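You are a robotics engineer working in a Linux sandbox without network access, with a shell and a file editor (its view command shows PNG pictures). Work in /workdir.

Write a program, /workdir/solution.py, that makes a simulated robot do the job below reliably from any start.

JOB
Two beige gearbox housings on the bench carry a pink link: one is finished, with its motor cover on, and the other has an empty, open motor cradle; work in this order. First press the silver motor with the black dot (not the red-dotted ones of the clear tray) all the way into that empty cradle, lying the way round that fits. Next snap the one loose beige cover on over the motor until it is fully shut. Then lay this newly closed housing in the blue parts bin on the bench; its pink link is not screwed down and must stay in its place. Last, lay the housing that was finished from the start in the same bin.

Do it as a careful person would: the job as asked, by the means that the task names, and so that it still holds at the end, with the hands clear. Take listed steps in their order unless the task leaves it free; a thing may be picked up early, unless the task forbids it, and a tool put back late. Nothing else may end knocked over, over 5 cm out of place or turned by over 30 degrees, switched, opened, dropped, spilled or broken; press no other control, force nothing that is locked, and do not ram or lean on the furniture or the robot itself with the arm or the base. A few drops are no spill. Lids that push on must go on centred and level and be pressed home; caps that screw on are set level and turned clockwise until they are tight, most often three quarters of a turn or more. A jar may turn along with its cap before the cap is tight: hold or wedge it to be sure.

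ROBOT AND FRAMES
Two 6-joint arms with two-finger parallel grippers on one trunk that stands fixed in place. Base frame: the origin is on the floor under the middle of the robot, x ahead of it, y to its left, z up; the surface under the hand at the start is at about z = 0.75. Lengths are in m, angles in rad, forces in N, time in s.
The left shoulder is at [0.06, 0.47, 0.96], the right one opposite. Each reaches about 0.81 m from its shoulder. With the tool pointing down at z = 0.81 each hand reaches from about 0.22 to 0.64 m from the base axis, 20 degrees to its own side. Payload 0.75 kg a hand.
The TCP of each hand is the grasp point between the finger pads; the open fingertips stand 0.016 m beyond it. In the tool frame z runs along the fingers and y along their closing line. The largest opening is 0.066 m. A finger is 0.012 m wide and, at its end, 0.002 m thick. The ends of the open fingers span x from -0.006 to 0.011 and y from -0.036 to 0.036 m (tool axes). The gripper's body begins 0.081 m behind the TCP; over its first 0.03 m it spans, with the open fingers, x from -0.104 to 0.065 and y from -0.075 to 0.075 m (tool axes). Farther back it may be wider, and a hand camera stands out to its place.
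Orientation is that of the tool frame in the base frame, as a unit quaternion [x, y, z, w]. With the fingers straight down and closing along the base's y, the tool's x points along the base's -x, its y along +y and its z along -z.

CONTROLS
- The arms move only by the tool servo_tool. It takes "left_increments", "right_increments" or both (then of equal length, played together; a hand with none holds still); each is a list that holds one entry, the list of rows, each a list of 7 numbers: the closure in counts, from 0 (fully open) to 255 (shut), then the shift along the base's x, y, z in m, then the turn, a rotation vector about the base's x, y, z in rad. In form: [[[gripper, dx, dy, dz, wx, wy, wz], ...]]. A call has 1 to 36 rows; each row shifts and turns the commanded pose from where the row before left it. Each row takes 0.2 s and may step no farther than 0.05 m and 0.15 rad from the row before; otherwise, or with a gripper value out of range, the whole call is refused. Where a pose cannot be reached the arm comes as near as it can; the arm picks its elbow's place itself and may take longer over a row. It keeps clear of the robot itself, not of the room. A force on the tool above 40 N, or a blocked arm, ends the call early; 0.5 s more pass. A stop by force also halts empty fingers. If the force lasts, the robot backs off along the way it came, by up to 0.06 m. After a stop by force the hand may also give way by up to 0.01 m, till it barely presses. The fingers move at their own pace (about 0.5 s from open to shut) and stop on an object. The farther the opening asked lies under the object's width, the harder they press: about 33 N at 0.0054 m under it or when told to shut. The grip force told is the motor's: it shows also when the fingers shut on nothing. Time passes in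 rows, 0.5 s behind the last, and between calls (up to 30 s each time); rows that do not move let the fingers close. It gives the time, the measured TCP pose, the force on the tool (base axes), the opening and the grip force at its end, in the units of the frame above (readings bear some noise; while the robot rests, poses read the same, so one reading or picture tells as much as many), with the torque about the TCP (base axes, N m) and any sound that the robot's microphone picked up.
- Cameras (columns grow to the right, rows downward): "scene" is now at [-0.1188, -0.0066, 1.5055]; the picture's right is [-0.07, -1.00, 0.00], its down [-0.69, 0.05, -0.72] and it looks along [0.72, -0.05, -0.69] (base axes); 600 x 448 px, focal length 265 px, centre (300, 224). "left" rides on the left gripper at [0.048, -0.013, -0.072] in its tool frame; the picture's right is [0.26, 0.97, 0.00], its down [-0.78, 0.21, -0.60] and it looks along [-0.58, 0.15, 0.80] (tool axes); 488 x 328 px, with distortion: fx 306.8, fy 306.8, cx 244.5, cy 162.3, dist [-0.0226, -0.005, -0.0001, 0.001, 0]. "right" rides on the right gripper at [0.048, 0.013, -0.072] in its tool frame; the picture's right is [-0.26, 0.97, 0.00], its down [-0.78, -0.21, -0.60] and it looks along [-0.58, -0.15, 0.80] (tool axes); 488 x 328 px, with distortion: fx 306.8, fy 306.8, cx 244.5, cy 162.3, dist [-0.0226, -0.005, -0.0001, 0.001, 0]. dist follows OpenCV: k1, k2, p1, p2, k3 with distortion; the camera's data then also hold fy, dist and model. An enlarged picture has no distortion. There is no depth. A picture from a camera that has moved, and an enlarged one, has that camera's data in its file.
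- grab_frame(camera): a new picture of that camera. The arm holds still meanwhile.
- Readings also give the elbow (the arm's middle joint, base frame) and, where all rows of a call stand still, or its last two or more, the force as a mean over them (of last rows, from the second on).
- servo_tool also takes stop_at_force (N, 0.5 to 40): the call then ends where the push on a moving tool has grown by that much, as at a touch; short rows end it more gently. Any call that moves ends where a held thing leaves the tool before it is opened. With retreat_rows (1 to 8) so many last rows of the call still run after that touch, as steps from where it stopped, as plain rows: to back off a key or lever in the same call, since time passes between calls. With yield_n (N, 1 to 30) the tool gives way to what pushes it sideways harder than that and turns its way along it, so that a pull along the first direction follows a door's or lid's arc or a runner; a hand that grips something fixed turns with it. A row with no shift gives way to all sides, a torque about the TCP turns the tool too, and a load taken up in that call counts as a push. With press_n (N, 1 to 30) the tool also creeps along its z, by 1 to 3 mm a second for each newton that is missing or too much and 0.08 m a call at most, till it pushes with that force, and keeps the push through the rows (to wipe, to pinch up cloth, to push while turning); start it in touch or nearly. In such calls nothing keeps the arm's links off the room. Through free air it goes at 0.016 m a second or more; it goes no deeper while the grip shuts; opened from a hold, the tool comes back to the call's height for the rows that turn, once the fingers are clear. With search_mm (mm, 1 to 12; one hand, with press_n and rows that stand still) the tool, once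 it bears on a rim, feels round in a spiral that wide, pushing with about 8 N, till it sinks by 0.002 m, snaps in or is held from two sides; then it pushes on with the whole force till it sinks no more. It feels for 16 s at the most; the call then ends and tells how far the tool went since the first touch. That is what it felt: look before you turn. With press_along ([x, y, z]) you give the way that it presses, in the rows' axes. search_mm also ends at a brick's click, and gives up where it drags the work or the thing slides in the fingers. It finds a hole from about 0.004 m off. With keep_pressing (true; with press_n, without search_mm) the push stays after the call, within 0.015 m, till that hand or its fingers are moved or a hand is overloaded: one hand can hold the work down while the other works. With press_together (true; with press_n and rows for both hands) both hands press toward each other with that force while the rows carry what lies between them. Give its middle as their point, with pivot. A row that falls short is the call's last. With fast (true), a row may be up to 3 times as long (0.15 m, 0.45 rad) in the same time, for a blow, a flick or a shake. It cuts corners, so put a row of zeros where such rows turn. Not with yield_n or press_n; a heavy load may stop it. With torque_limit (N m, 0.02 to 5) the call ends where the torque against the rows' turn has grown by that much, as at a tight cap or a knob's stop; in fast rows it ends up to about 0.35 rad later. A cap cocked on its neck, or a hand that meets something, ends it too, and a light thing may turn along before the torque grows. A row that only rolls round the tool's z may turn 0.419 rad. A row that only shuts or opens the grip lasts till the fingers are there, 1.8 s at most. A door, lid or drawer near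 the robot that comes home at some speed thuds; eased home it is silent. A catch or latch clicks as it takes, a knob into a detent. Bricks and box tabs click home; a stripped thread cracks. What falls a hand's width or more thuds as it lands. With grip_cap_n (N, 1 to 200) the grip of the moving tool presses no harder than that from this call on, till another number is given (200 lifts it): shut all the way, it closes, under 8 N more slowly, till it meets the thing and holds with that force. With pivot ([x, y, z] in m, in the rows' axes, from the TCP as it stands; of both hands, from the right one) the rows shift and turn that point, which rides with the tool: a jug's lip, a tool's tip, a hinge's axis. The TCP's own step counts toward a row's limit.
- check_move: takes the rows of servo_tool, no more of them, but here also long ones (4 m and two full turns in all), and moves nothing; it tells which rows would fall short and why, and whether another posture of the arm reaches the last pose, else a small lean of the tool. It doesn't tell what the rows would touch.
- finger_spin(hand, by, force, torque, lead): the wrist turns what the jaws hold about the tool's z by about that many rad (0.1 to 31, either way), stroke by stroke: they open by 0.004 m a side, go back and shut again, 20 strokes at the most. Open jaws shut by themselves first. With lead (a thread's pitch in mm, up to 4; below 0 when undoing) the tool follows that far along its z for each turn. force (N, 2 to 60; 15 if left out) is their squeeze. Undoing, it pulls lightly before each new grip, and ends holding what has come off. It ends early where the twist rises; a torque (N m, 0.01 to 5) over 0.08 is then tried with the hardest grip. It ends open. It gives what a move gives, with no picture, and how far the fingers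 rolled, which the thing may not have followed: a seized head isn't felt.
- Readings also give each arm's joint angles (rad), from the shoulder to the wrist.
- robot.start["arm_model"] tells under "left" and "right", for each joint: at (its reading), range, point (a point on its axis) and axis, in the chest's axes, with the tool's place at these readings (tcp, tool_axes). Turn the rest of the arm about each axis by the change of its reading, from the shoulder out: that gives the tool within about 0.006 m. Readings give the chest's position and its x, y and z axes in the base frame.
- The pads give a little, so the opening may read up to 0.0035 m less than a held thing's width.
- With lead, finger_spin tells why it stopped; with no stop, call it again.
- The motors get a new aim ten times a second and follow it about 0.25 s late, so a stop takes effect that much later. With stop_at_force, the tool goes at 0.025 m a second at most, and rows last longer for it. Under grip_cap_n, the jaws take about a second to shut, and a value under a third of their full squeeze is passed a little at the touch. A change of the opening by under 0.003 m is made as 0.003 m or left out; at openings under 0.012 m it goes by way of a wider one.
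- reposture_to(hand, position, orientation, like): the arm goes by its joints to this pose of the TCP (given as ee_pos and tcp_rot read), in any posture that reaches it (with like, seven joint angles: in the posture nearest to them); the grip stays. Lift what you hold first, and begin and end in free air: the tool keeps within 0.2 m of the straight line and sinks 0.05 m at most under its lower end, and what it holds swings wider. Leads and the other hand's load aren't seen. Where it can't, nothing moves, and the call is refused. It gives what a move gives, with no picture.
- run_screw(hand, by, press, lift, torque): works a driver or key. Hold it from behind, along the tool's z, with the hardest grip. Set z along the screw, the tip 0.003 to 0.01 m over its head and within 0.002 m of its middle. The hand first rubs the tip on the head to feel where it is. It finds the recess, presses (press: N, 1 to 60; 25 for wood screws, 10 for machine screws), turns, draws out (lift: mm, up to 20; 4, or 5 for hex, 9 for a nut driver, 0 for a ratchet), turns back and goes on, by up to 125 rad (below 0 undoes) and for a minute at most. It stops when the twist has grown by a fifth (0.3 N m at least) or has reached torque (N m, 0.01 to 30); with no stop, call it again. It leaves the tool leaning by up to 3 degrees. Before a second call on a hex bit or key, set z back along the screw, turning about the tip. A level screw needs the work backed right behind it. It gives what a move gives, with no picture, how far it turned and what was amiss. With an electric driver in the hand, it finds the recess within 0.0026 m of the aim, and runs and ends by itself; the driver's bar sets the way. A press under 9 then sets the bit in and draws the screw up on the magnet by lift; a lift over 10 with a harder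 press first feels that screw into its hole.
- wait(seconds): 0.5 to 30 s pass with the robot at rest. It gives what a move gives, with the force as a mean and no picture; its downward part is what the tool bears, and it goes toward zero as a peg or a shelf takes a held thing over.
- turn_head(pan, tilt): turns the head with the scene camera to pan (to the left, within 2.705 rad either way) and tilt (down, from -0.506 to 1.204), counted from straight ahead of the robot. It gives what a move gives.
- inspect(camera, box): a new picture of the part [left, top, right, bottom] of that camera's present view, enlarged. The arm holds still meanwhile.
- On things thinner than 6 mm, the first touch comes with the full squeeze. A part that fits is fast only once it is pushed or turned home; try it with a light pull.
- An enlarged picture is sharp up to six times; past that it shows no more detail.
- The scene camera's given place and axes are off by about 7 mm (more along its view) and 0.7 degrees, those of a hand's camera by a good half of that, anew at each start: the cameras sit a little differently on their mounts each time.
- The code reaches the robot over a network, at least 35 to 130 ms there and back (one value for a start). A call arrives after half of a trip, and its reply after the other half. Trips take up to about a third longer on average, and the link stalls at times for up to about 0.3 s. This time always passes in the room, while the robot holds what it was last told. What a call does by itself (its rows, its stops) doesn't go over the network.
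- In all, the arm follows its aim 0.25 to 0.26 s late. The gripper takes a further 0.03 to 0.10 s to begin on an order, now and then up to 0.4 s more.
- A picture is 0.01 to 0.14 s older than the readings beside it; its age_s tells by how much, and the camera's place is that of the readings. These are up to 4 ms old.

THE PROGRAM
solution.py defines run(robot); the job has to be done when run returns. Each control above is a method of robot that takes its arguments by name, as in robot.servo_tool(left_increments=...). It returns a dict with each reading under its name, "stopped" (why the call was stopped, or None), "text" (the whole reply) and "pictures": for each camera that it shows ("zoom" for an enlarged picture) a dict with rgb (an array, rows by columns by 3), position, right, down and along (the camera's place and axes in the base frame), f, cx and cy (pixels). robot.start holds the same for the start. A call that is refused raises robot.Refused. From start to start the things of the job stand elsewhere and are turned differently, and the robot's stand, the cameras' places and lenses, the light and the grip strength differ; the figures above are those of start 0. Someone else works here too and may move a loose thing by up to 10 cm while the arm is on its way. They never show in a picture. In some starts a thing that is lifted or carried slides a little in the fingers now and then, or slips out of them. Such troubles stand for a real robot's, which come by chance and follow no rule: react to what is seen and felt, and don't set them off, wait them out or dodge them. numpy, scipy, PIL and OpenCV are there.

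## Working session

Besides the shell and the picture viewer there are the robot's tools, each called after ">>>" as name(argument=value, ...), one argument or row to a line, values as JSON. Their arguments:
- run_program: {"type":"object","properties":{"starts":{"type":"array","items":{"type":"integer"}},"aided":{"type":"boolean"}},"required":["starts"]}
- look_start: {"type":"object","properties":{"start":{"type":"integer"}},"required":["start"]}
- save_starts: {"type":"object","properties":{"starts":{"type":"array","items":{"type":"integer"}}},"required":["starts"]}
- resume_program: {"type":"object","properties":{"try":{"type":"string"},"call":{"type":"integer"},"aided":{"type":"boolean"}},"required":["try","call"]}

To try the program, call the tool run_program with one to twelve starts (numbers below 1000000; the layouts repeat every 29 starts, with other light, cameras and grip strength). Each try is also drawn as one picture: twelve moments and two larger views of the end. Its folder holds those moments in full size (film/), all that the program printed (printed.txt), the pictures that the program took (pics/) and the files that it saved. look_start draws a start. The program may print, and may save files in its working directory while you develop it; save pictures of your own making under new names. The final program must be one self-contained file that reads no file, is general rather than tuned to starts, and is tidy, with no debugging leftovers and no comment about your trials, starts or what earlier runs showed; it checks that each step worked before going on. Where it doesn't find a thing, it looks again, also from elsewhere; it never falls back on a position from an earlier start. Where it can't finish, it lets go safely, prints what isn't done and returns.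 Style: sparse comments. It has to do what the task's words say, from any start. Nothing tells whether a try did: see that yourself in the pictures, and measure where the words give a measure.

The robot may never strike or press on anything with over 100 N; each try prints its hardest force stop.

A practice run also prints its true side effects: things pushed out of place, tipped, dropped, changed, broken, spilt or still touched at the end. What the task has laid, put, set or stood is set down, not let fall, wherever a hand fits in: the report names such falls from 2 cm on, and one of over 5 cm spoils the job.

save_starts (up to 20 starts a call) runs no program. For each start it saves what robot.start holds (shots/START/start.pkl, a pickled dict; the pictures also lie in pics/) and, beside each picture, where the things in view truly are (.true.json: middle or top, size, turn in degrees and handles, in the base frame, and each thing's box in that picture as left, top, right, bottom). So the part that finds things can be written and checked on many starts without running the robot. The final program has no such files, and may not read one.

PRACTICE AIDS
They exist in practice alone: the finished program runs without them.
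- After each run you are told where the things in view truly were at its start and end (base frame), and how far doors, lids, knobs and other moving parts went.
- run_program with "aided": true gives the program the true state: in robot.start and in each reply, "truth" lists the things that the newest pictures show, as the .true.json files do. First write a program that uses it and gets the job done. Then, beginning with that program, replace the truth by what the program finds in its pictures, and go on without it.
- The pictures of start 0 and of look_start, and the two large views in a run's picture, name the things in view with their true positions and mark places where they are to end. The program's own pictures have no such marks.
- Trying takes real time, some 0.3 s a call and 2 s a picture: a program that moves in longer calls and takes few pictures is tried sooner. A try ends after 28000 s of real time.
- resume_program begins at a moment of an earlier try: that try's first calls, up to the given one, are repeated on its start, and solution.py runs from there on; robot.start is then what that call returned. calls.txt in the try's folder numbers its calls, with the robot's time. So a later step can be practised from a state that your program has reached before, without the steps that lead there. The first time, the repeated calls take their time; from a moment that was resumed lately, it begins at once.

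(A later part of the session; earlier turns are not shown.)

View /workdir/v/a.png

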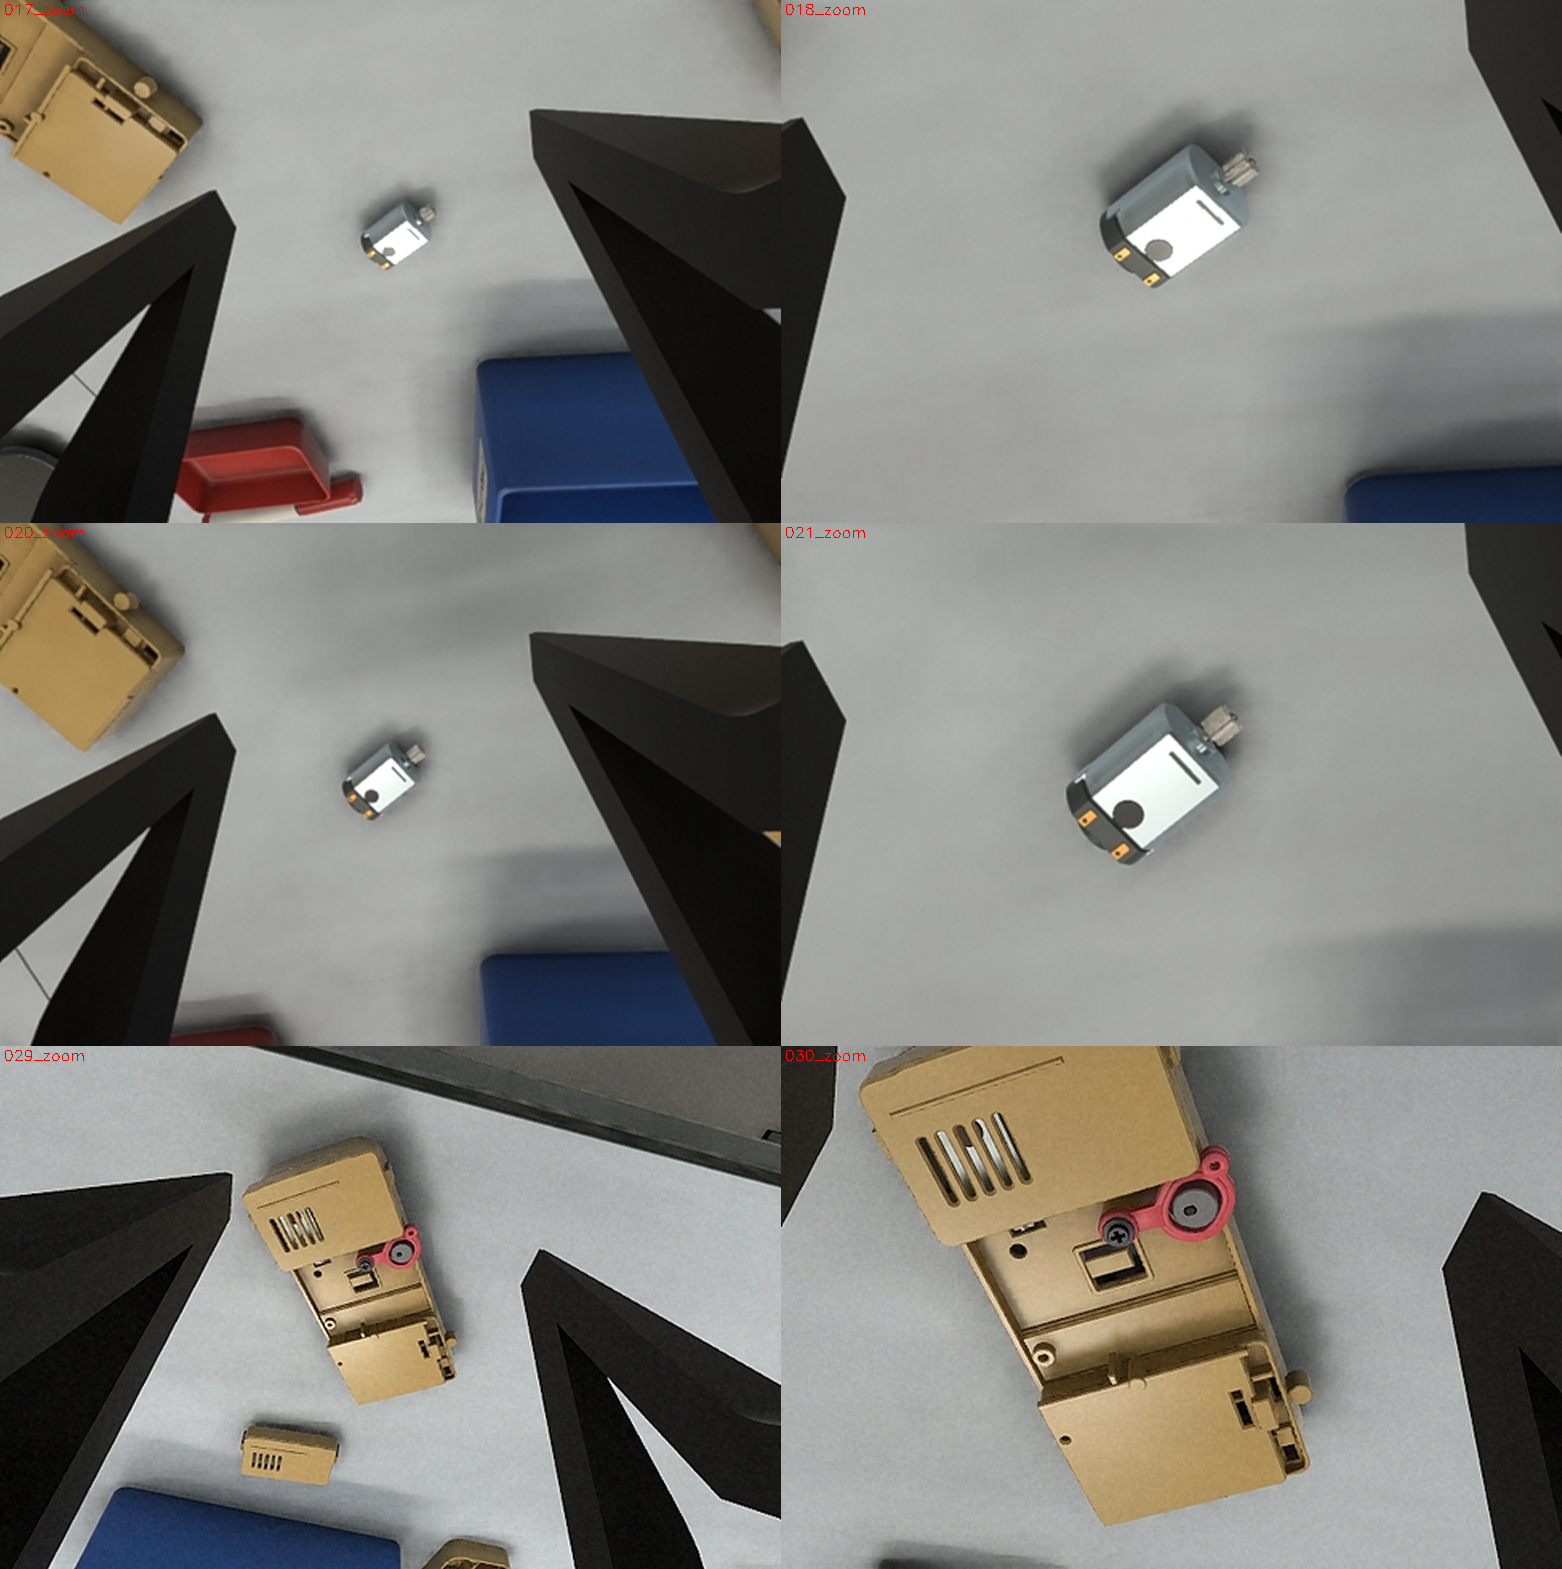

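View /workdir/v/b.png

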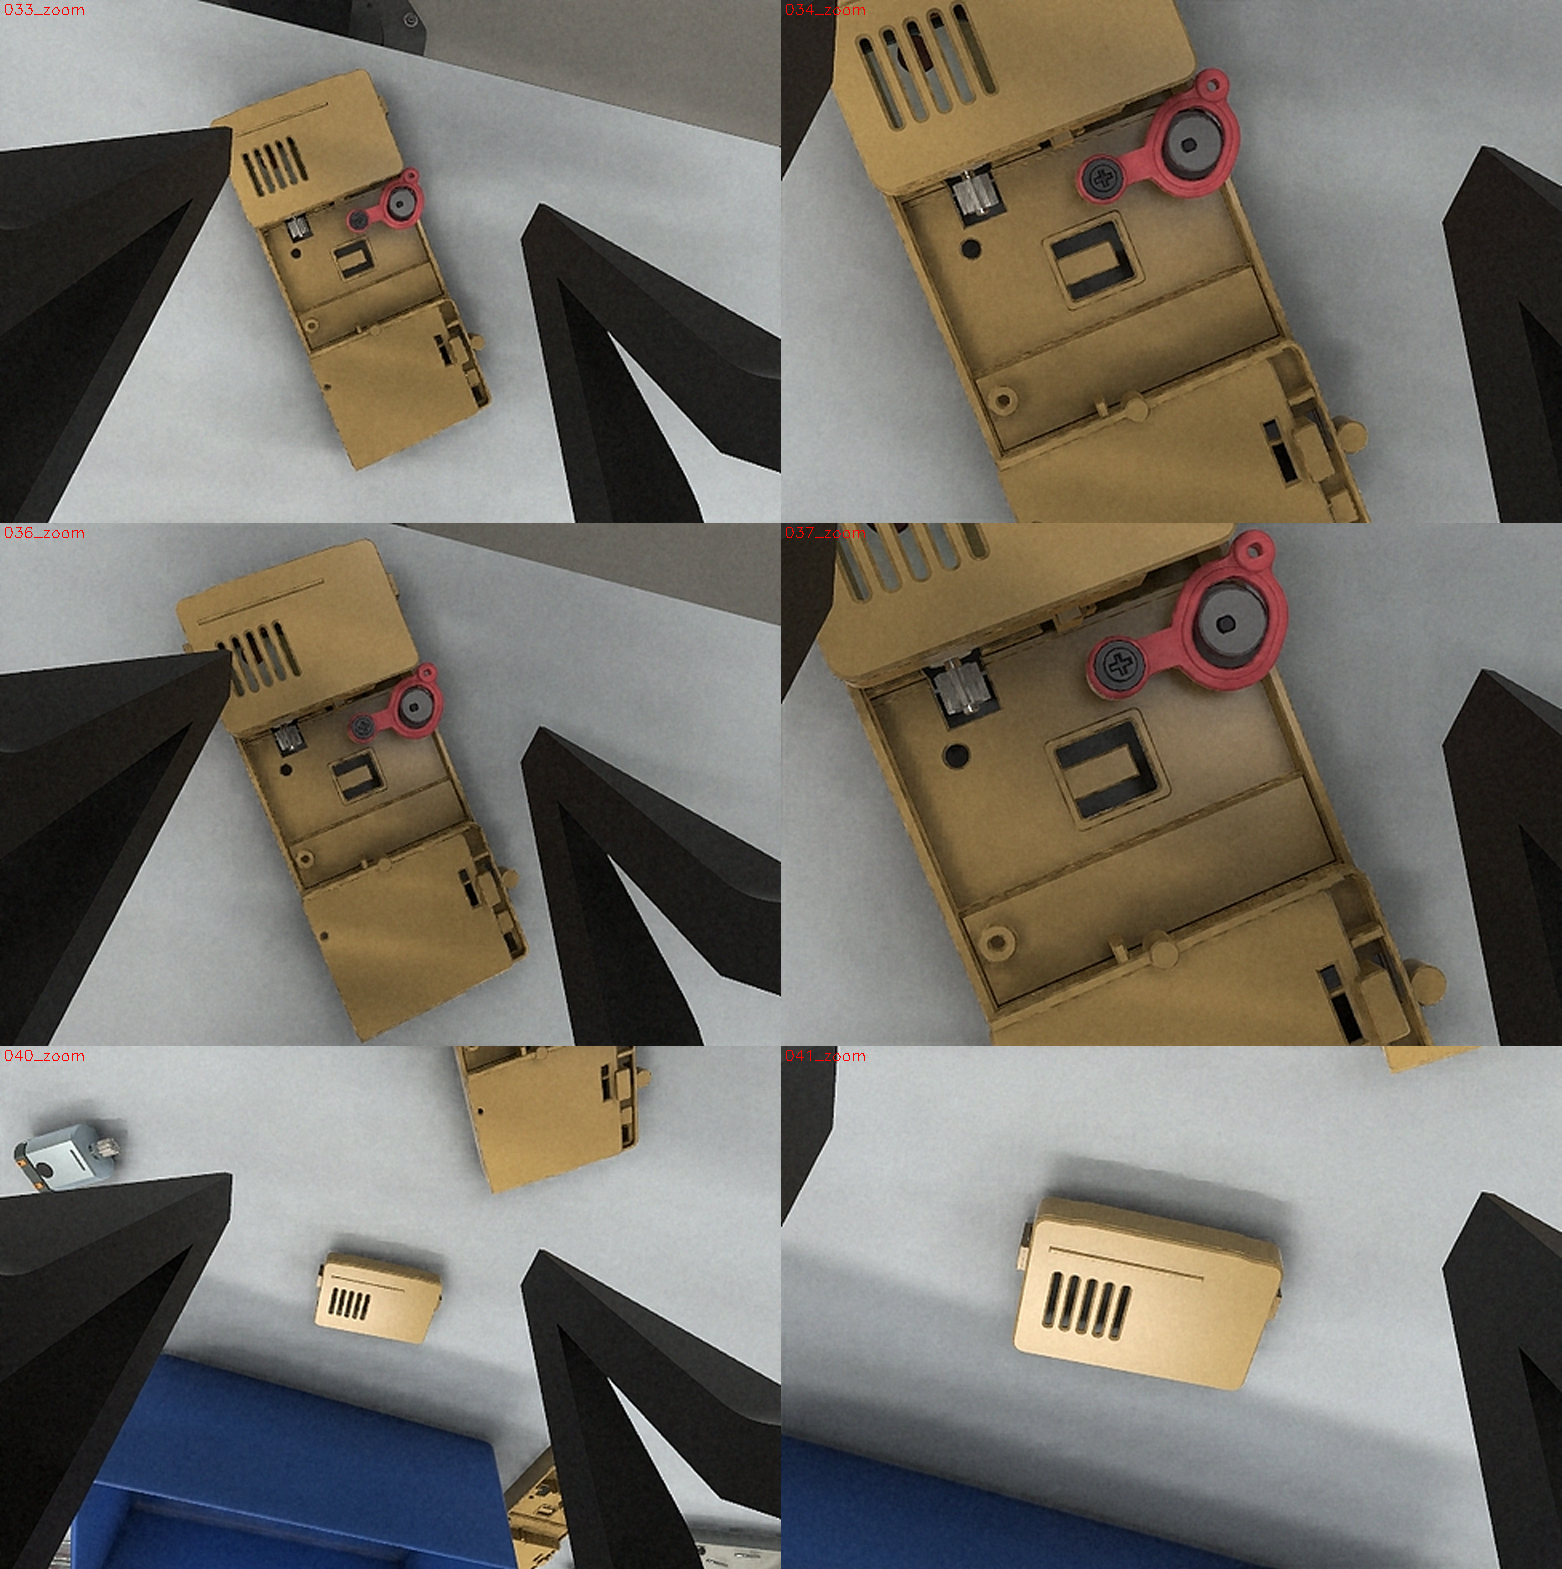

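```bash
cd /workdir; cat > solution.py <<'E'
import numpy as np, pickle, cv2
from scipy.spatial.transform import Rotation as Rot

def down(yaw):
    return Rot.from_euler('z',yaw).as_matrix()@np.diag([-1.,1,-1])
LOG=[]
class A:
    def __init__(s,robot,h):
        s.r=robot; s.h=h; s.last=robot.start; s.g=0; s.p,s.R=s.pose()
    def pose(s):
        return np.array(s.last[s.h+'_ee_pos']),Rot.from_quat(s.last[s.h+'_tcp_rot']).as_matrix()
    def go(s,p,R,tag='',pad=0,**k):
        d=np.array(p)-s.p; w=Rot.from_matrix(R@s.R.T).as_rotvec()
        n=int(max(np.linalg.norm(d)/0.04,np.linalg.norm(w)/0.14))+1
        rows=[[s.g,*(d/n),*(w/n)] for i in range(n)]+[[s.g,0,0,0,0,0,0]]*pad
        s.last=s.r.servo_tool(**{s.h+'_increments':[[list(map(float,r)) for r in rows]]},**k)
        s.p=np.array(p,float); s.R=R
        LOG.append((tag,s.h,s.p.copy(),s.R.copy(),{k:v for k,v in s.last.items() if k not in('pictures','truth')}))
        return s.last

def run(robot):
    R=A(robot,'right'); L=A(robot,'left')
    L.go([0.3,0.35,1.0],down(0))
    p0=np.array([0.30,-0.03,0.84]); R0=down(0.5)
    R.go(p0,R0,'init')
    for i in range(3): R.go(p0,R0,'hold')
    rad=np.array([0.24,0.44,0]); rad/=np.linalg.norm(rad); tan=np.cross([0,0,1],rad)
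    for nm,ax in (('rad',rad),('tan',tan),('z',np.array([0,0,1.]))):
        for v in list(range(2,17,2))+list(range(14,-17,-2))+list(range(-14,1,2)):
            R.go(p0+ax*v*0.001,R0,nm)
    for nm,ax in (('wrad',rad),('wtan',tan),('wz',np.array([0,0,1.]))):
        for v in list(range(1,5))+list(range(3,-5,-1))+list(range(-3,1)):
            R.go(p0,Rot.from_rotvec(ax*v*0.01).as_matrix()@R0,nm)
    pickle.dump((robot.start['arm_model'],LOG),open('log.pkl','wb'))
E
```

```text
(no output)
```

>>> run_program(
  starts=[7],
)

```text
start 7: the program ran to its end; ended at 123 s after 149 calls; force stops 0; side effects: none; picture: runs/005_start7/film.png
truly, at the start (base frame, m): black-dotted motor middle [0.309, 0.007, 0.757], turned 110.0 degrees; motor cradle of the housing with a loose link top [0.248, -0.094, 0.752], turned 54.0 degrees; housing with a loose link middle [0.287, -0.102, 0.761], turned 54.0 degrees; pin bin top [0.52, -0.01, 0.754], turned 90.0 degrees; closed motor housing middle [0.285, 0.276, 0.761], turned -167.0 degrees; motor cover middle [0.37, 0.1, 0.756], turned 90.0 degrees; motor cover middle [0.296, 0.237, 0.767], turned -167.0 degrees; bare housing middle [0.511, 0.246, 0.761], turned 81.0 degrees; pin bin middle [0.52, -0.01, 0.787], turned 90.0 degrees; reject dish middle [0.49, -0.165, 0.762], turned 90.0 degrees; marker pen middle [0.56, -0.17, 0.759], turned 102.0 degrees; screw tray middle [0.565, 0.375, 0.758], turned 93.0 degrees; bare housing middle [0.509, 0.497, 0.761], turned 94.0 degrees; toy motor middle [0.675, -0.119, 0.772], turned 92.0 degrees; toy motor middle [0.675, -0.144, 0.772], turned 91.0 degrees; toy motor middle [0.676, -0.169, 0.772], turned 92.0 degrees
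truly, at the end (base frame, m): black-dotted motor middle [0.309, 0.007, 0.757], turned 110.0 degrees; motor cradle of the housing with a loose link top [0.248, -0.094, 0.752], turned 54.0 degrees; housing with a loose link middle [0.287, -0.102, 0.761], turned 54.0 degrees; closed motor housing middle [0.285, 0.276, 0.761], turned -167.0 degrees; crank link middle [0.281, -0.082, 0.767], turned 54.0 degrees; motor cover middle [0.37, 0.1, 0.756], turned 90.0 degrees; pin bin middle [0.52, -0.01, 0.787], turned 90.0 degrees; reject dish middle [0.49, -0.165, 0.762], turned 90.0 degrees; motor cover middle [0.296, 0.237, 0.767], turned -167.0 degrees; marker pen middle [0.56, -0.17, 0.759], turned 102.0 degrees; bare housing middle [0.511, 0.246, 0.761], turned 81.0 degrees; bare housing middle [0.509, 0.497, 0.761], turned 94.0 degrees; screw tray middle [0.565, 0.375, 0.758], turned 93.0 degrees; toy motor middle [0.675, -0.119, 0.772], turned 92.0 degrees; bare housing middle [0.514, 0.565, 0.761], turned 87.0 degrees; toy motor middle [0.675, -0.144, 0.772], turned 91.0 degrees
```

```bash
cd /workdir; cat > kin.py <<'E'
import numpy as np
from scipy.spatial.transform import Rotation as Rot
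J=[0,1,3,4,5,6]
class Kin:
    def __init__(s,m,chest=(0,0,0.96)):
        s.at=np.array(m['at'])[J]; s.pt=np.array(m['point'])[J]+chest; s.ax=np.array(m['axis'])[J]; s.ax/=np.linalg.norm(s.ax,axis=1)[:,None]
        s.lim=np.array(m['range'])[J]; s.tcp=np.array(m['tcp'])+chest
        s.R=Rot.from_matrix(np.array(m['tool_axes']).T).as_matrix()
    def fk(s,q):
        R=np.eye(3); t=np.zeros(3); P=[];A=[]
        for i in range(6):
            P.append(R@s.pt[i]+t); A.append(R@s.ax[i])
            Ri=Rot.from_rotvec(s.ax[i]*(q[i]-s.at[i])).as_matrix()
            t=t+R@(s.pt[i]-Ri@s.pt[i]); R=R@Ri
        p=R@s.tcp+t; P=np.array(P);A=np.array(A)
        return p,R@s.R,np.vstack([np.cross(A,p-P).T,A.T])
    def ik(s,p,R,q):
        q=np.array(q,float)
        for i in range(40):
            p1,R1,Jm=s.fk(q)
            e=np.r_[p-p1,Rot.from_matrix(R@R1.T).as_rotvec()]
            if np.abs(e).max()<1e-6: break
            d=np.linalg.solve(Jm.T@Jm+1e-6*np.eye(6),Jm.T@e)
            q+=d/max(1,np.abs(d).max()/0.4)
        return q
E
python3 - <<'E'
import pickle,numpy as np
from kin import *
np.set_printoptions(precision=1,suppress=True,linewidth=200,formatter={'float':lambda v:'%6.1f'%v})
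m,L=pickle.load(open('runs/005_start7/log.pkl','rb'))
K=Kin(m['right'])
for i,(tag,h,p,R,r) in enumerate(L):
    if h!='right': continue
    q=np.array(r['right_joint angles'])[J]
    pm=np.array(r['right_ee_pos']); Rm=Rot.from_quat(r['right_tcp_rot']).as_matrix()
    qc=K.ik(p,R,q); qm=K.ik(pm,Rm,q)
    if i==1: q0=q.copy(); p0=p; print('fk check',(K.fk(q)[0]-pm)*1000, q*57.3)
    if i<38 or i%2==0: print('%4s'%tag,(p-p0)*1000,(pm-p0)*1000,'qc',(qc-q0)*1000,'q-qc',(q-qc)*1000,'F',np.array(r['right_force']))
E
```

```text
fk check [   0.1    0.4   -0.4] [  61.2   35.5   78.5    0.6   65.1   32.6]
init [   0.0    0.0    0.0] [  -0.6   -1.4    8.1] qc [   3.5   25.6  -18.5   -9.6    9.2    1.4] q-qc [  -3.5  -25.6   18.5    9.6   -9.2   -1.4] F [   2.7    4.0    5.6]
hold [   0.0    0.0    0.0] [  -0.5   -1.3    6.7] qc [   3.5   25.6  -18.5   -9.6    9.2    1.4] q-qc [  -3.5  -25.6   22.5    9.6  -12.2   -3.4] F [   2.6    4.5    5.7]
hold [   0.0    0.0    0.0] [  -0.7   -1.5    6.4] qc [   3.5   25.6  -18.5   -9.6    9.2    1.4] q-qc [  -3.5  -24.6   22.5    9.6  -12.2   -3.4] F [   1.6    2.9    5.3]
hold [   0.0    0.0    0.0] [  -0.8   -1.6    6.2] qc [   3.5   25.6  -18.5   -9.6    9.2    1.4] q-qc [  -3.5  -24.6   22.5    9.6  -12.2   -3.4] F [   0.5    0.2    4.4]
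 rad [   1.0    1.8    0.0] [  -1.2   -2.4    4.5] qc [   3.5   32.1  -30.5   -9.6   14.7    1.4] q-qc [  -3.5  -27.1   34.5    9.6  -16.7   -5.4] F [  -9.0  -17.0    1.2]
 rad [   1.9    3.5    0.0] [  -0.7   -1.0    3.2] qc [   3.5   38.7  -42.6   -9.6   20.2    1.4] q-qc [  -3.5  -26.7   37.6    9.6  -16.2   -5.4] F [ -10.3  -18.4    0.9]
 rad [   2.9    5.3    0.0] [   0.4    0.6    2.6] qc [   3.5   45.3  -54.9   -9.6   25.8    1.4] q-qc [  -3.5  -26.3   37.9    9.6  -18.8   -5.4] F [ -10.3  -18.4    0.5]
 rad [   3.8    7.0    0.0] [   1.3    2.9    3.3] qc [   3.5   52.0  -67.2   -9.6   31.5    1.4] q-qc [  -3.5  -24.0   34.2    9.6  -17.5   -5.4] F [ -10.3  -18.7    0.3]
 rad [   4.8    8.8    0.0] [   2.3    4.4    2.4] qc [   3.5   58.8  -79.7   -9.6   37.2    1.4] q-qc [  -3.5  -24.8   35.7    9.6  -19.2   -5.4] F [ -11.0  -18.5   -0.2]
 rad [   5.7   10.5    0.0] [   3.4    6.3    2.8] qc [   3.5   65.6  -92.3   -9.6   43.0    1.4] q-qc [  -3.5  -25.6   36.3    9.6  -18.0   -5.4] F [ -11.3  -18.0   -0.6]
 rad [   6.7   12.3    0.0] [   4.3    7.9    3.0] qc [   3.5   72.5 -105.0   -9.6   48.8    1.4] q-qc [  -3.5  -25.5   37.0    9.6  -16.8   -5.4] F [ -10.4  -19.2    0.8]
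 rad [   7.7   14.0    0.0] [   5.1   10.0    3.4] qc [   3.5   79.4 -117.9   -9.6   54.8    1.4] q-qc [  -3.5  -25.4   35.9    9.6  -15.8   -5.4] F [ -11.4  -19.2    0.0]
 rad [   6.7   12.3    0.0] [   5.2   10.2    3.4] qc [   3.5   72.5 -105.0   -9.6   48.8    1.4] q-qc [  -3.5  -17.5   21.0    9.6   -9.8   -5.4] F [  -4.8   -6.8    2.1]
 rad [   5.7   10.5    0.0] [   5.2    9.5    2.2] qc [   3.5   65.6  -92.3   -9.6   43.0    1.4] q-qc [  -3.5  -10.6   12.3    9.6   -8.0   -5.4] F [   4.5    9.4    3.4]
 rad [   4.8    8.8    0.0] [   3.2    5.6   -2.9] qc [   3.5   58.8  -79.7   -9.6   37.2    1.4] q-qc [  -3.5   -3.8   16.7    9.6   -9.2   -6.4] F [   6.9   13.7    1.2]
 rad [   3.8    7.0    0.0] [   1.6    3.0   -6.6] qc [   3.5   52.0  -67.2   -9.6   31.5    1.4] q-qc [  -3.5    3.0   18.2    9.6  -10.5   -6.4] F [   8.5   16.0   -1.4]
 rad [   2.9    5.3    0.0] [   0.4    0.2  -10.1] qc [   3.5   45.3  -54.9   -9.6   25.8    1.4] q-qc [  -3.5    9.7   19.9    9.6  -11.8   -6.4] F [  10.2   18.8   -3.0]
 rad [   1.9    3.5    0.0] [  -0.6   -1.2  -11.9] qc [   3.5   38.7  -42.6   -9.6   20.2    1.4] q-qc [  -3.5   15.3   16.6    9.6   -9.2   -6.4] F [  10.6   19.3   -4.1]
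 rad [   1.0    1.8    0.0] [  -2.0   -4.1  -13.4] qc [   3.5   32.1  -30.5   -9.6   14.7    1.4] q-qc [  -3.5   14.9   20.5    9.6  -10.7   -6.4] F [  10.5   20.4   -4.8]
 rad [   0.0    0.0    0.0] [  -3.1   -5.8  -13.0] qc [   3.5   25.6  -18.5   -9.6    9.2    1.4] q-qc [  -3.5   14.4   20.5    9.6  -11.2   -6.4] F [  10.6   21.0   -4.1]
 rad [  -1.0   -1.8    0.0] [  -4.1   -7.3  -12.7] qc [   3.5   19.1   -6.6   -9.6    3.8    1.4] q-qc [  -3.5   14.9   18.6    9.6  -10.8   -6.4] F [  10.2   20.2   -4.3]
 rad [  -1.9   -3.5    0.0] [  -4.9   -9.1  -12.6] qc [   3.5   12.6    5.1   -9.6   -1.5    1.4] q-qc [  -3.5   15.4   19.9    9.6   -8.5   -6.4] F [  11.3   21.0   -3.7]
 rad [  -2.9   -5.3    0.0] [  -5.9  -10.5  -12.1] qc [   3.5    6.2   16.8   -9.6   -6.8    1.4] q-qc [  -3.5   14.8   18.2    9.6   -8.2   -6.4] F [  11.7   19.6   -5.2]
 rad [  -3.8   -7.0    0.0] [  -6.7  -11.9  -12.3] qc [   3.5   -0.1   28.4   -9.6  -12.0    1.4] q-qc [  -3.5   15.1   16.6    9.6   -9.0   -6.4] F [  10.6   19.2   -3.9]
 rad [  -4.8   -8.8    0.0] [  -8.1  -14.8  -12.2] qc [   3.5   -6.4   39.9   -9.6  -17.2    1.4] q-qc [  -3.5   13.4   23.1    9.6  -11.8   -6.4] F [  10.8   19.6   -4.1]
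 rad [  -5.7  -10.5    0.0] [  -8.5  -15.7  -12.2] qc [   3.5  -12.7   51.2   -9.6  -22.3    1.4] q-qc [  -3.5   15.7   16.8    9.6   -8.7   -6.4] F [  10.3   19.1   -4.4]
 rad [  -6.7  -12.3    0.0] [  -9.7  -17.7  -11.9] qc [   3.5  -18.9   62.5   -9.6  -27.4    1.4] q-qc [  -3.5   14.9   16.5    9.6   -7.6   -6.4] F [  10.6   19.1   -5.0]
 rad [  -7.7  -14.0    0.0] [ -10.8  -19.2  -11.6] qc [   3.5  -25.0   73.7   -9.6  -32.4    1.4] q-qc [  -3.5   14.0   17.3   11.6   -9.6   -6.4] F [  10.7   19.5   -4.2]
 rad [  -6.7  -12.3    0.0] [ -10.8  -19.3  -11.5] qc [   3.5  -18.9   62.5   -9.6  -27.4    1.4] q-qc [  -3.5    7.9   30.5   11.6  -14.6   -6.4] F [   4.7    7.0   -5.1]
 rad [  -5.7  -10.5    0.0] [ -10.4  -19.0  -10.5] qc [   3.5  -12.7   51.2   -9.6  -22.3    1.4] q-qc [  -3.5    1.7   37.8   11.6  -17.7   -6.4] F [  -3.5   -6.3   -6.2]
 rad [  -4.8   -8.8    0.0] [  -8.9  -15.9   -7.1] qc [   3.5   -6.4   39.9   -9.6  -17.2    1.4] q-qc [  -3.5   -4.6   37.1   11.6  -15.8   -6.4] F [  -5.5   -8.8   -3.4]
 rad [  -3.8   -7.0    0.0] [  -7.4  -13.4   -4.0] qc [   3.5   -0.1   28.4   -9.6  -12.0    1.4] q-qc [  -3.5  -12.9   36.6   11.6  -17.0   -6.4] F [  -6.6  -12.4   -2.4]
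 rad [  -2.9   -5.3    0.0] [  -6.2  -11.1   -1.5] qc [   3.5    6.2   16.8   -9.6   -6.8    1.4] q-qc [  -3.5  -17.2   37.2   11.6  -17.2   -6.4] F [  -8.3  -14.9   -1.0]
 rad [  -1.9   -3.5    0.0] [  -5.1   -9.2    1.5] qc [   3.5   12.6    5.1   -9.6   -1.5    1.4] q-qc [  -3.5  -23.6   39.9   11.6  -19.5   -6.4] F [  -7.6  -15.9   -0.8]
 rad [  -1.0   -1.8    0.0] [  -3.8   -6.9    3.9] qc [   3.5   19.1   -6.6   -9.6    3.8    1.4] q-qc [  -3.5  -28.1   36.6   11.6  -15.8   -6.4] F [ -10.6  -18.8   -0.2]
 rad [   0.0    0.0    0.0] [  -2.8   -5.2    3.4] qc [   3.5   25.6  -18.5   -9.6    9.2    1.4] q-qc [  -3.5  -27.6   37.5   11.6  -18.2   -6.4] F [  -9.9  -19.1    0.1]
 tan [  -1.8    1.0    0.0] [  -3.7   -4.1    3.6] qc [   7.5   25.6  -18.6   -9.6    9.2    5.4] q-qc [  -5.5  -25.6   34.6   11.6  -14.2  -10.4] F [  -8.8  -18.4   -0.2]
 tan [  -3.5    1.9    0.0] [  -4.5   -2.8    3.4] qc [  11.5   25.6  -18.6   -9.6    9.3    9.3] q-qc [  -6.5  -24.6   30.6   11.6  -14.3  -13.3] F [  -8.9  -17.1   -0.1]
 tan [  -7.0    3.8    0.0] [  -8.5   -0.3    3.2] qc [  19.5   25.8  -18.9   -9.6    9.4   17.3] q-qc [  -5.5  -22.8   30.9   11.6  -14.4  -12.3] F [  -4.3  -10.7    1.8]
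 tan [ -10.5    5.7    0.0] [ -11.7    1.8    3.3] qc [  27.4   26.0  -19.4   -9.6    9.6   25.3] q-qc [  -6.4  -23.0   30.4   11.6  -14.6  -11.3] F [  -5.6  -10.7    2.1]
 tan [ -14.0    7.7    0.0] [ -15.2    3.8    3.3] qc [  35.4   26.4  -20.1   -9.6    9.9   33.3] q-qc [  -5.4  -23.4   29.1   11.6  -14.9  -10.3] F [  -4.4   -8.1    0.8]
 tan [ -10.5    5.7    0.0] [ -13.5    2.7    3.2] qc [  27.4   26.0  -19.4   -9.6    9.6   25.3] q-qc [  -1.4  -23.0   28.4   11.6  -14.6   -4.3] F [  -1.2    0.0    3.5]
 tan [  -7.0    3.8    0.0] [ -10.1    0.9    3.0] qc [  19.5   25.8  -18.9   -9.6    9.4   17.3] q-qc [  -1.5  -20.8   27.9   11.6  -14.4   -5.3] F [  -3.8   -6.0    1.5]
 tan [  -3.5    1.9    0.0] [  -6.5   -0.7    3.1] qc [  11.5   25.6  -18.6   -9.6    9.3    9.3] q-qc [  -0.5  -20.6   27.6   11.6  -14.3   -6.3] F [  -4.2   -6.9    1.5]
 tan [   0.0    0.0    0.0] [  -2.4   -3.1    3.0] qc [   3.5   25.6  -18.5   -9.6    9.2    1.4] q-qc [  -3.5  -20.6   27.5   11.6  -14.2   -6.4] F [  -4.6   -5.4    1.4]
 tan [   3.5   -1.9    0.0] [   1.1   -4.7    3.0] qc [  -4.5   25.6  -18.6   -9.6    9.3   -6.6] q-qc [  -2.5  -20.6   27.6   11.6  -14.3   -5.4] F [  -5.0   -7.6    1.5]
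 tan [   7.0   -3.8    0.0] [   5.0   -7.0    2.8] qc [ -12.5   25.8  -18.9   -9.6    9.4  -14.6] q-qc [  -3.5  -20.8   27.9   11.6  -14.4   -8.4] F [  -0.9    0.6    2.2]
 tan [  10.5   -5.7    0.0] [   7.9   -8.9    2.5] qc [ -20.4   26.0  -19.4   -9.6    9.6  -22.6] q-qc [  -2.6  -21.0   28.4   11.6  -14.6   -7.4] F [  -3.5   -5.1    1.1]
 tan [  14.0   -7.7    0.0] [  11.3  -11.1    2.3] qc [ -28.4   26.4  -20.1   -9.6    9.9  -30.5] q-qc [  -2.6  -21.4   31.1   11.6  -14.9   -6.5] F [  -3.9   -6.2    2.0]
 tan [  10.5   -5.7    0.0] [  10.2  -10.3    2.3] qc [ -20.4   26.0  -19.4   -9.6    9.6  -22.6] q-qc [  -9.6  -19.0   28.4   11.6  -14.6  -14.4] F [   0.0   -0.9    1.8]
 tan [   7.0   -3.8    0.0] [   6.8   -8.4    2.0] qc [ -12.5   25.8  -18.9   -9.6    9.4  -14.6] q-qc [  -8.5  -18.8   27.9   11.6  -14.4  -15.4] F [   0.8    0.1    2.9]
 tan [   3.5   -1.9    0.0] [   3.6   -6.6    2.1] qc [  -4.5   25.6  -18.6   -9.6    9.3   -6.6] q-qc [  -9.5  -18.6   27.6   11.6  -14.3  -14.4] F [  -4.1   -8.7    0.4]
 tan [   0.0    0.0    0.0] [  -0.5   -4.2    2.0] qc [   3.5   25.6  -18.5   -9.6    9.2    1.4] q-qc [  -8.5  -18.6   27.5   11.6  -14.2  -13.4] F [  -2.2   -4.1    0.8]
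   z [   0.0    0.0    4.0] [  -1.2   -5.2    1.9] qc [   3.5   19.7  -22.4   -9.6   19.0    1.4] q-qc [  -6.5  -12.7   31.4   11.6  -17.0  -11.4] F [  -0.5   -3.4   -0.8]
   z [   0.0    0.0    8.0] [  -2.4   -6.7    2.5] qc [   3.5   14.0  -26.5   -9.6   28.8    1.4] q-qc [  -6.5   -7.0   33.5   11.6  -16.8  -11.4] F [  -6.1  -11.8   -3.7]
   z [   0.0    0.0   12.0] [  -2.8   -6.4    5.4] qc [   3.5    8.4  -30.8   -9.6   38.7    1.4] q-qc [  -5.5   -1.4   27.8    9.6   -8.7   -8.4] F [  -5.2  -10.3   -4.8]
   z [   0.0    0.0   16.0] [  -3.3   -6.6    6.9] qc [   3.5    2.9  -35.3   -9.6   48.7    1.4] q-qc [  -3.5    4.1   28.3    9.6   -9.7   -6.4] F [  -3.1   -7.6   -6.2]
   z [   0.0    0.0   12.0] [  -2.7   -5.5    7.2] qc [   3.5    8.4  -30.8   -9.6   38.7    1.4] q-qc [  -3.5   -1.4   21.8    9.6   -3.7   -6.4] F [  -1.1   -1.5   -1.2]
   z [   0.0    0.0    8.0] [  -1.9   -4.3    7.2] qc [   3.5   14.0  -26.5   -9.6   28.8    1.4] q-qc [  -3.5   -7.0   17.5    8.6   -0.8   -6.4] F [  -0.4   -0.7    0.0]
   z [   0.0    0.0    4.0] [  -0.9   -1.9    6.9] qc [   3.5   19.7  -22.4   -9.6   19.0    1.4] q-qc [  -3.5  -12.7   13.4    8.6   -5.0   -6.4] F [   4.2    5.6    3.4]
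   z [   0.0    0.0    0.0] [  -1.1   -1.8    5.1] qc [   3.5   25.6  -18.5   -9.6    9.2    1.4] q-qc [  -3.5  -18.6   16.5    8.6   -5.2   -6.4] F [   3.2    5.2    3.9]
   z [   0.0    0.0   -4.0] [  -0.7   -1.6    3.1] qc [   3.5   31.5  -14.8   -9.6   -0.4    1.4] q-qc [  -3.5  -24.5   18.8    8.6   -6.6   -6.4] F [  -0.7    0.3    4.9]
   z [   0.0    0.0   -8.0] [  -0.8   -1.5    0.6] qc [   3.5   37.6  -11.3   -9.6  -10.0    1.4] q-qc [  -3.5  -29.6   22.3    8.6   -9.0   -6.4] F [   2.5    4.1    5.9]
   z [   0.0    0.0  -12.0] [  -0.4   -1.5   -3.3] qc [   3.5   43.8   -8.0   -9.6  -19.5    1.4] q-qc [  -3.5  -28.8   20.0    8.6   -8.5   -6.4] F [   1.9    4.5    5.9]
   z [   0.0    0.0  -16.0] [  -0.5   -1.3   -7.3] qc [   3.5   50.1   -4.9   -9.6  -29.0    1.4] q-qc [  -3.5  -28.1   18.9    8.6   -6.0   -6.4] F [   3.2    4.0    7.0]
   z [   0.0    0.0  -12.0] [  -1.1   -2.2   -7.8] qc [   3.5   43.8   -8.0   -9.6  -19.5    1.4] q-qc [  -3.5  -19.8   22.0    8.6  -11.5   -6.4] F [  -2.0   -4.2    0.3]
   z [   0.0    0.0   -8.0] [  -1.8   -3.8   -7.8] qc [   3.5   37.6  -11.3   -9.6  -10.0    1.4] q-qc [  -3.5  -13.6   25.3    8.6  -12.0   -6.4] F [  -4.3   -8.5    1.0]
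   z [   0.0    0.0   -4.0] [  -2.5   -5.0   -7.6] qc [   3.5   31.5  -14.8   -9.6   -0.4    1.4] q-qc [  -3.5   -7.5   26.8    8.6  -13.6   -6.4] F [  -2.0   -3.1   -3.0]
   z [   0.0    0.0    0.0] [  -3.4   -6.8   -7.1] qc [   3.5   25.6  -18.5   -9.6    9.2    1.4] q-qc [  -3.5   -1.6   30.5    8.6  -11.2   -6.4] F [  -4.3   -8.2   -4.2]
wrad [   0.0    0.0    0.0] [  -4.3   -5.0   -5.7] qc [  -4.5   25.7  -18.6   12.4    9.4  -15.7] q-qc [   1.5   -1.7   25.6    3.6   -9.4   -0.3] F [   0.4   -0.2   -0.5]
wrad [   0.0    0.0    0.0] [  -3.8   -4.8   -5.0] qc [ -12.4   26.0  -18.8   34.3   10.0  -32.7] q-qc [   0.4   -4.0   23.8    2.7   -8.0   -0.3] F [  -6.1   -9.2   -3.5]
wrad [   0.0    0.0    0.0] [  -2.2   -6.0   -4.9] qc [  -4.5   25.7  -18.6   12.4    9.4  -15.7] q-qc [  -5.5   -3.7   23.6    8.6   -4.4   -8.3] F [  -5.7  -11.3   -3.4]
wrad [   0.0    0.0    0.0] [  -1.8   -5.8   -4.6] qc [   3.5   25.6  -18.5   -9.6    9.2    1.4] q-qc [  -6.5   -3.6   22.5    9.6   -4.2  -10.4] F [  -0.6   -3.7   -2.2]
wrad [   0.0    0.0    0.0] [  -2.4   -5.2   -4.3] qc [  11.5   25.7  -18.6  -31.5    9.4   18.4] q-qc [  -6.5   -3.7   20.6   11.5   -4.4  -11.4] F [   0.6    0.5   -0.8]
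wrad [   0.0    0.0    0.0] [  -1.9   -4.1   -4.1] qc [  19.5   26.0  -18.8  -53.5   10.0   35.4] q-qc [  -5.5   -4.0   20.8   12.5  -10.0  -11.4] F [   4.2    8.5    0.3]
wrad [   0.0    0.0    0.0] [  -3.6   -3.6   -4.0] qc [  11.5   25.7  -18.6  -31.5    9.4   18.4] q-qc [  -0.5   -3.7   20.6    7.5   -7.4   -2.4] F [   0.9    1.1   -1.3]
wrad [   0.0    0.0    0.0] [  -3.1   -4.2   -3.8] qc [   3.5   25.6  -18.5   -9.6    9.2    1.4] q-qc [   0.5   -3.6   20.5    4.6   -7.2   -5.4] F [  -3.6   -2.8   -3.5]
wtan [   0.0    0.0    0.0] [  -3.7   -5.6   -0.9] qc [   3.5   38.7  -42.6   -9.6   40.1    1.4] q-qc [  -1.5  -16.7   33.6    6.6  -12.1   -5.4] F [  -7.8  -15.1   -1.4]
wtan [   0.0    0.0    0.0] [  -3.4   -4.4    3.2] qc [   3.5   52.2  -67.0   -9.6   71.0    1.4] q-qc [  -1.5  -26.2   36.0    8.6  -15.0   -6.4] F [ -10.3  -19.1   -0.2]
wtan [   0.0    0.0    0.0] [  -2.0   -3.1   -0.5] qc [   3.5   38.7  -42.6   -9.6   40.1    1.4] q-qc [  -3.5  -10.7   23.6    8.6  -14.1   -6.4] F [   6.0    9.7    2.6]
wtan [   0.0    0.0    0.0] [  -2.1   -3.4   -4.2] qc [   3.5   25.6  -18.5   -9.6    9.2    1.4] q-qc [  -3.5    2.4   13.5    8.6   -2.2   -8.4] F [   6.6   12.4    0.8]
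wtan [   0.0    0.0    0.0] [  -2.8   -5.0  -10.8] qc [   3.5   12.7    5.1   -9.6  -21.6    1.4] q-qc [  -3.5   13.3   13.9   11.6   -4.4  -10.4] F [   9.3   17.7   -3.0]
wtan [   0.0    0.0    0.0] [  -2.8   -5.2  -12.6] qc [   3.5    0.2   28.5   -9.6  -52.4    1.3] q-qc [  -3.5   20.8    9.5    9.6    0.4  -10.3] F [  11.4   20.1   -4.2]
wtan [   0.0    0.0    0.0] [  -4.3   -8.1  -12.2] qc [   3.5   12.7    5.1   -9.6  -21.6    1.4] q-qc [  -3.5    6.3   32.9    9.6  -14.4  -10.4] F [  -0.6   -0.4   -7.1]
wtan [   0.0    0.0    0.0] [  -3.6   -7.3   -6.6] qc [   3.5   25.6  -18.5   -9.6    9.2    1.4] q-qc [  -3.5   -6.6   36.5    8.6  -14.2  -10.4] F [  -6.1  -10.6   -3.3]
  wz [   0.0    0.0    0.0] [  -3.5   -6.9   -6.1] qc [   3.5   25.6  -18.5   -9.6    9.2  -18.6] q-qc [  -3.5   -6.6   34.5    8.6  -14.2    1.6] F [  -1.7   -4.7   -2.2]
  wz [   0.0    0.0    0.0] [  -3.3   -7.3   -5.4] qc [   3.5   25.6  -18.5   -9.6    9.2  -38.6] q-qc [  -3.5   -6.6   34.5    6.6  -11.2    1.6] F [  -3.9   -6.5   -2.5]
  wz [   0.0    0.0    0.0] [  -3.1   -6.8   -5.1] qc [   3.5   25.6  -18.5   -9.6    9.2  -18.6] q-qc [  -3.5   -8.6   32.5    6.6  -12.2  -12.4] F [  -1.2   -2.9   -2.4]
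  wz [   0.0    0.0    0.0] [  -2.9   -5.4   -2.8] qc [   3.5   25.6  -18.5   -9.6    9.2    1.4] q-qc [  -3.5   -8.6   25.5    8.6   -5.2  -11.4] F [  -6.9  -14.3   -2.4]
  wz [   0.0    0.0    0.0] [  -2.8   -5.3   -2.3] qc [   3.5   25.6  -18.5   -9.6    9.2   21.4] q-qc [  -3.5   -8.6   22.5    8.6   -2.2  -14.4] F [  -7.5  -13.5   -2.5]
  wz [   0.0    0.0    0.0] [  -1.6   -4.0   -2.9] qc [   3.5   25.6  -18.5   -9.6    9.2   41.4] q-qc [  -3.5   -8.6   25.5    6.6  -16.2  -10.4] F [   7.4   13.1    0.6]
  wz [   0.0    0.0    0.0] [  -2.7   -5.3   -2.6] qc [   3.5   25.6  -18.5   -9.6    9.2   21.4] q-qc [  -3.5   -8.6   25.5    6.6   -7.2   -0.4] F [  -2.8   -3.5   -1.4]
  wz [   0.0    0.0    0.0] [  -2.7   -5.1   -2.1] qc [   3.5   25.6  -18.5   -9.6    9.2    1.4] q-qc [  -3.5   -8.6   23.5    6.6   -4.2    0.6] F [  -1.1   -2.4   -0.2]
```

```bash
cd /workdir; python3 - <<'E'
import pickle,numpy as np
from kin import *
np.set_printoptions(precision=3,suppress=True,linewidth=200)
m,L=pickle.load(open('runs/005_start7/log.pkl','rb'))
K=Kin(m['right'])
E=[];T=[];Q=[]
for i,(tag,h,p,R,r) in enumerate(L):
    if h!='right': continue
    q=np.array(r['right_joint angles'])[J]
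    qc=K.ik(p,R,q)
    Jm=K.fk(q)[2]
    tau=Jm.T@np.r_[r['right_force'],r['right_ft_torque']]
    E.append(q-qc);T.append(tau);Q.append(q)
E=np.array(E);T=np.array(T)
for j in range(6):
    a=np.polyfit(E[:,j],T[:,j],1); print(j,'k',a[0],'off mrad',-a[1]/a[0]*1000,'res',np.std(T[:,j]-np.polyval(a,E[:,j])),'tau range',T[:,j].min(),T[:,j].max(), 'corr',np.corrcoef(E[:,j],T[:,j])[0,1])
for i in range(0,36): print((E[i]*1000).round(1),T[i].round(2))
print(Jm)
print(L[5][4]['text'])
E
```

```text
0 k 65.93959005310494 off mrad -3.824486647232559 res 0.26068435315263466 tau range -0.6116727833617435 0.947739392599936 corr 0.4267876985223739
1 k 20.251223180521468 off mrad -32.81771102759553 res 1.8101940387738578 tau range -3.7902190539326006 3.6901536634405634 corr 0.14197133766954495
2 k 433.02057870400927 off mrad 23.996789529259754 res 2.395373403783196 tau range -6.72608353756938 6.787301087790823 corr 0.7787604989366622
3 k -6.4087817308631045 off mrad 7.43441868381431 res 0.12048568472507099 tau range -0.3035641465197118 0.27558610606242984 corr -0.10455492258986848
4 k -197.3926021190677 off mrad -8.783093172441871 res 2.0279901333874624 tau range -4.46255752737516 4.143368438147447 corr -0.41813323844513606
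5 k 6.36363825280058 off mrad -6.998551609875764 res 0.028394504286934776 tau range -0.13006258357507397 0.10066573711749673 corr 0.5953706739294468
[ -3.5 -25.6  18.5   9.6  -9.2  -1.4] [-0.2  -3.07 -2.83 -0.18 -0.71 -0.03]
[ -3.5 -25.6  22.5   9.6 -12.2  -3.4] [-0.07 -3.07 -2.89 -0.09 -0.69  0.01]
[ -3.5 -24.6  22.5   9.6 -12.2  -3.4] [-0.03 -2.71 -2.22 -0.08 -0.36  0.02]
[ -3.5 -24.6  22.5   9.6 -12.2  -3.4] [-0.14 -2.08 -1.18 -0.15  0.07 -0.03]
[ -3.5 -27.1  34.5   9.6 -16.7  -5.4] [-0.1   1.29  5.57 -0.13  3.5  -0.02]
[ -3.5 -26.7  37.6   9.6 -16.2  -5.4] [ 0.08  1.69  6.26 -0.07  3.89  0.04]
[ -3.5 -26.3  37.9   9.6 -18.8  -5.4] [ 0.11  1.88  6.32 -0.05  3.87  0.01]
[ -3.5 -24.   34.2   9.6 -17.5  -5.4] [ 0.03  2.03  6.44 -0.05  3.94  0.01]
[ -3.5 -24.8  35.7   9.6 -19.2  -5.4] [ 0.41  2.32  6.62  0.07  4.   -0.01]
[ -3.5 -25.6  36.3   9.6 -18.   -5.4] [ 0.67  2.46  6.58  0.16  3.92 -0.01]
[ -3.5 -25.5  37.    9.6 -16.8  -5.4] [-0.05  1.84  6.37 -0.09  4.05  0.02]
[ -3.5 -25.4  35.9   9.6 -15.8  -5.4] [ 0.43  2.29  6.69  0.05  4.14 -0.01]
[ -3.5 -17.5  21.    9.6  -9.8  -5.4] [ 0.46 -0.11  2.01  0.12  1.65  0.03]
[ -3.5 -10.6  12.3   9.6  -8.   -5.4] [ 0.28 -2.63 -3.88  0.1  -1.74  0.  ]
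[-3.5 -3.8 16.7  9.6 -9.2 -6.4] [ 0.24 -2.16 -4.9   0.08 -2.73  0.02]
[ -3.5   3.   18.2   9.6 -10.5  -6.4] [ 0.1  -1.29 -5.18 -0.02 -3.33  0.  ]
[ -3.5   9.7  19.9   9.6 -11.8  -6.4] [ 0.03 -0.97 -5.89 -0.03 -3.98 -0.01]
[-3.5 15.3 16.6  9.6 -9.2 -6.4] [-0.03 -0.59 -5.89 -0.07 -4.15  0.  ]
[ -3.5  14.9  20.5   9.6 -10.7  -6.4] [ 0.27 -0.34 -6.02  0.08 -4.28  0.  ]
[ -3.5  14.4  20.5   9.6 -11.2  -6.4] [ 0.36 -0.75 -6.41  0.11 -4.37  0.01]
[ -3.5  14.9  18.6   9.6 -10.8  -6.4] [ 0.37 -0.59 -6.15  0.12 -4.26 -0.02]
[-3.5 15.4 19.9  9.6 -8.5 -6.4] [ 0.06 -1.03 -6.73  0.02 -4.46  0.01]
[-3.5 14.8 18.2  9.6 -8.2 -6.4] [-0.43 -0.16 -6.01 -0.2  -4.27  0.  ]
[-3.5 15.1 16.6  9.6 -9.  -6.4] [-0.06 -0.66 -6.07 -0.02 -4.07  0.01]
[ -3.5  13.4  23.1   9.6 -11.8  -6.4] [-0.05 -0.67 -6.25 -0.02 -4.18  0.  ]
[-3.5 15.7 16.8  9.6 -8.7 -6.4] [ 0.07 -0.41 -5.92 -0.04 -4.02 -0.02]
[-3.5 14.9 16.5  9.6 -7.6 -6.4] [-0.07 -0.14 -5.85 -0.06 -4.06 -0.01]
[-3.5 14.  17.3 11.6 -9.6 -6.4] [-0.08 -0.61 -6.25  0.02 -4.17  0.04]
[ -3.5   7.9  30.5  11.6 -14.6  -6.4] [-0.39  1.44 -1.46 -0.17 -1.59  0.02]
[ -3.5   1.7  37.8  11.6 -17.7  -6.4] [ 0.02  3.62  3.78 -0.05  1.11  0.01]
[ -3.5  -4.6  37.1  11.6 -15.8  -6.4] [0.29 2.67 4.12 0.04 1.77 0.01]
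[ -3.5 -12.9  36.6  11.6 -17.   -6.4] [-0.02  2.54  4.99 -0.09  2.44 -0.04]
[ -3.5 -17.2  37.2  11.6 -17.2  -6.4] [ 0.08  2.28  5.68 -0.03  3.13 -0.  ]
[ -3.5 -23.6  39.9  11.6 -19.5  -6.4] [-0.47  2.16  5.71 -0.25  3.19  0.01]
[ -3.5 -28.1  36.6  11.6 -15.8  -6.4] [ 0.17  2.27  6.79 -0.01  3.98 -0.01]
[ -3.5 -27.6  37.5  11.6 -18.2  -6.4] [-0.19  2.14  6.68 -0.16  3.98 -0.03]
[[-0.435 -0.059 -0.158 -0.159 -0.097  0.   ]
 [ 0.238 -0.107 -0.287  0.088 -0.175 -0.   ]
 [ 0.    -0.495 -0.269  0.001  0.002  0.   ]
 [ 0.    -0.876 -0.876  0.436 -0.875 -0.011]
 [ 0.     0.482  0.482  0.792  0.485 -0.007]
 [ 1.     0.     0.    -0.427  0.006 -1.   ]]
time: 6.8
left_ee_pos: [0.3019, 0.35, 1.001]
left_tcp_rot: [-0.002, 1.0, 0.0, -0.003]
left_force: [10.9, -5.9, 0.7]
left_ft_torque: [0.0, -0.24, 0.01]
left_width: 0.0661
left_grip_force: 0.0
left_joint angles: [0.459, -0.269, 0.0, 2.056, 0.003, 1.36, 0.459]
left_elbow: [0.0401, 0.4801, 1.2651]
right_ee_pos: [0.2988, -0.0324, 0.8445]
right_tcp_rot: [-0.245, 0.969, 0.006, 0.0]
right_force: [-9.0, -17.0, 1.2]
right_ft_torque: [0.27, -0.22, 0.02]
right_width: 0.0661
right_grip_force: 0.0
right_joint angles: [1.068, 0.625, 0.0, 1.374, 0.01, 1.134, 0.565]
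right_elbow: [0.1679, -0.2741, 1.169]
right joints allow a turn about the tool's z of: [2.443, -3.491]
chest position: [0.0002, 0.0001, 0.96]
chest axes: [[1.0, 0.0, 0.0], [0.0, 1.0, 0.0], [0.0, 0.0, 1.0]]
head pan, tilt: [-0.026, 0.953]
```

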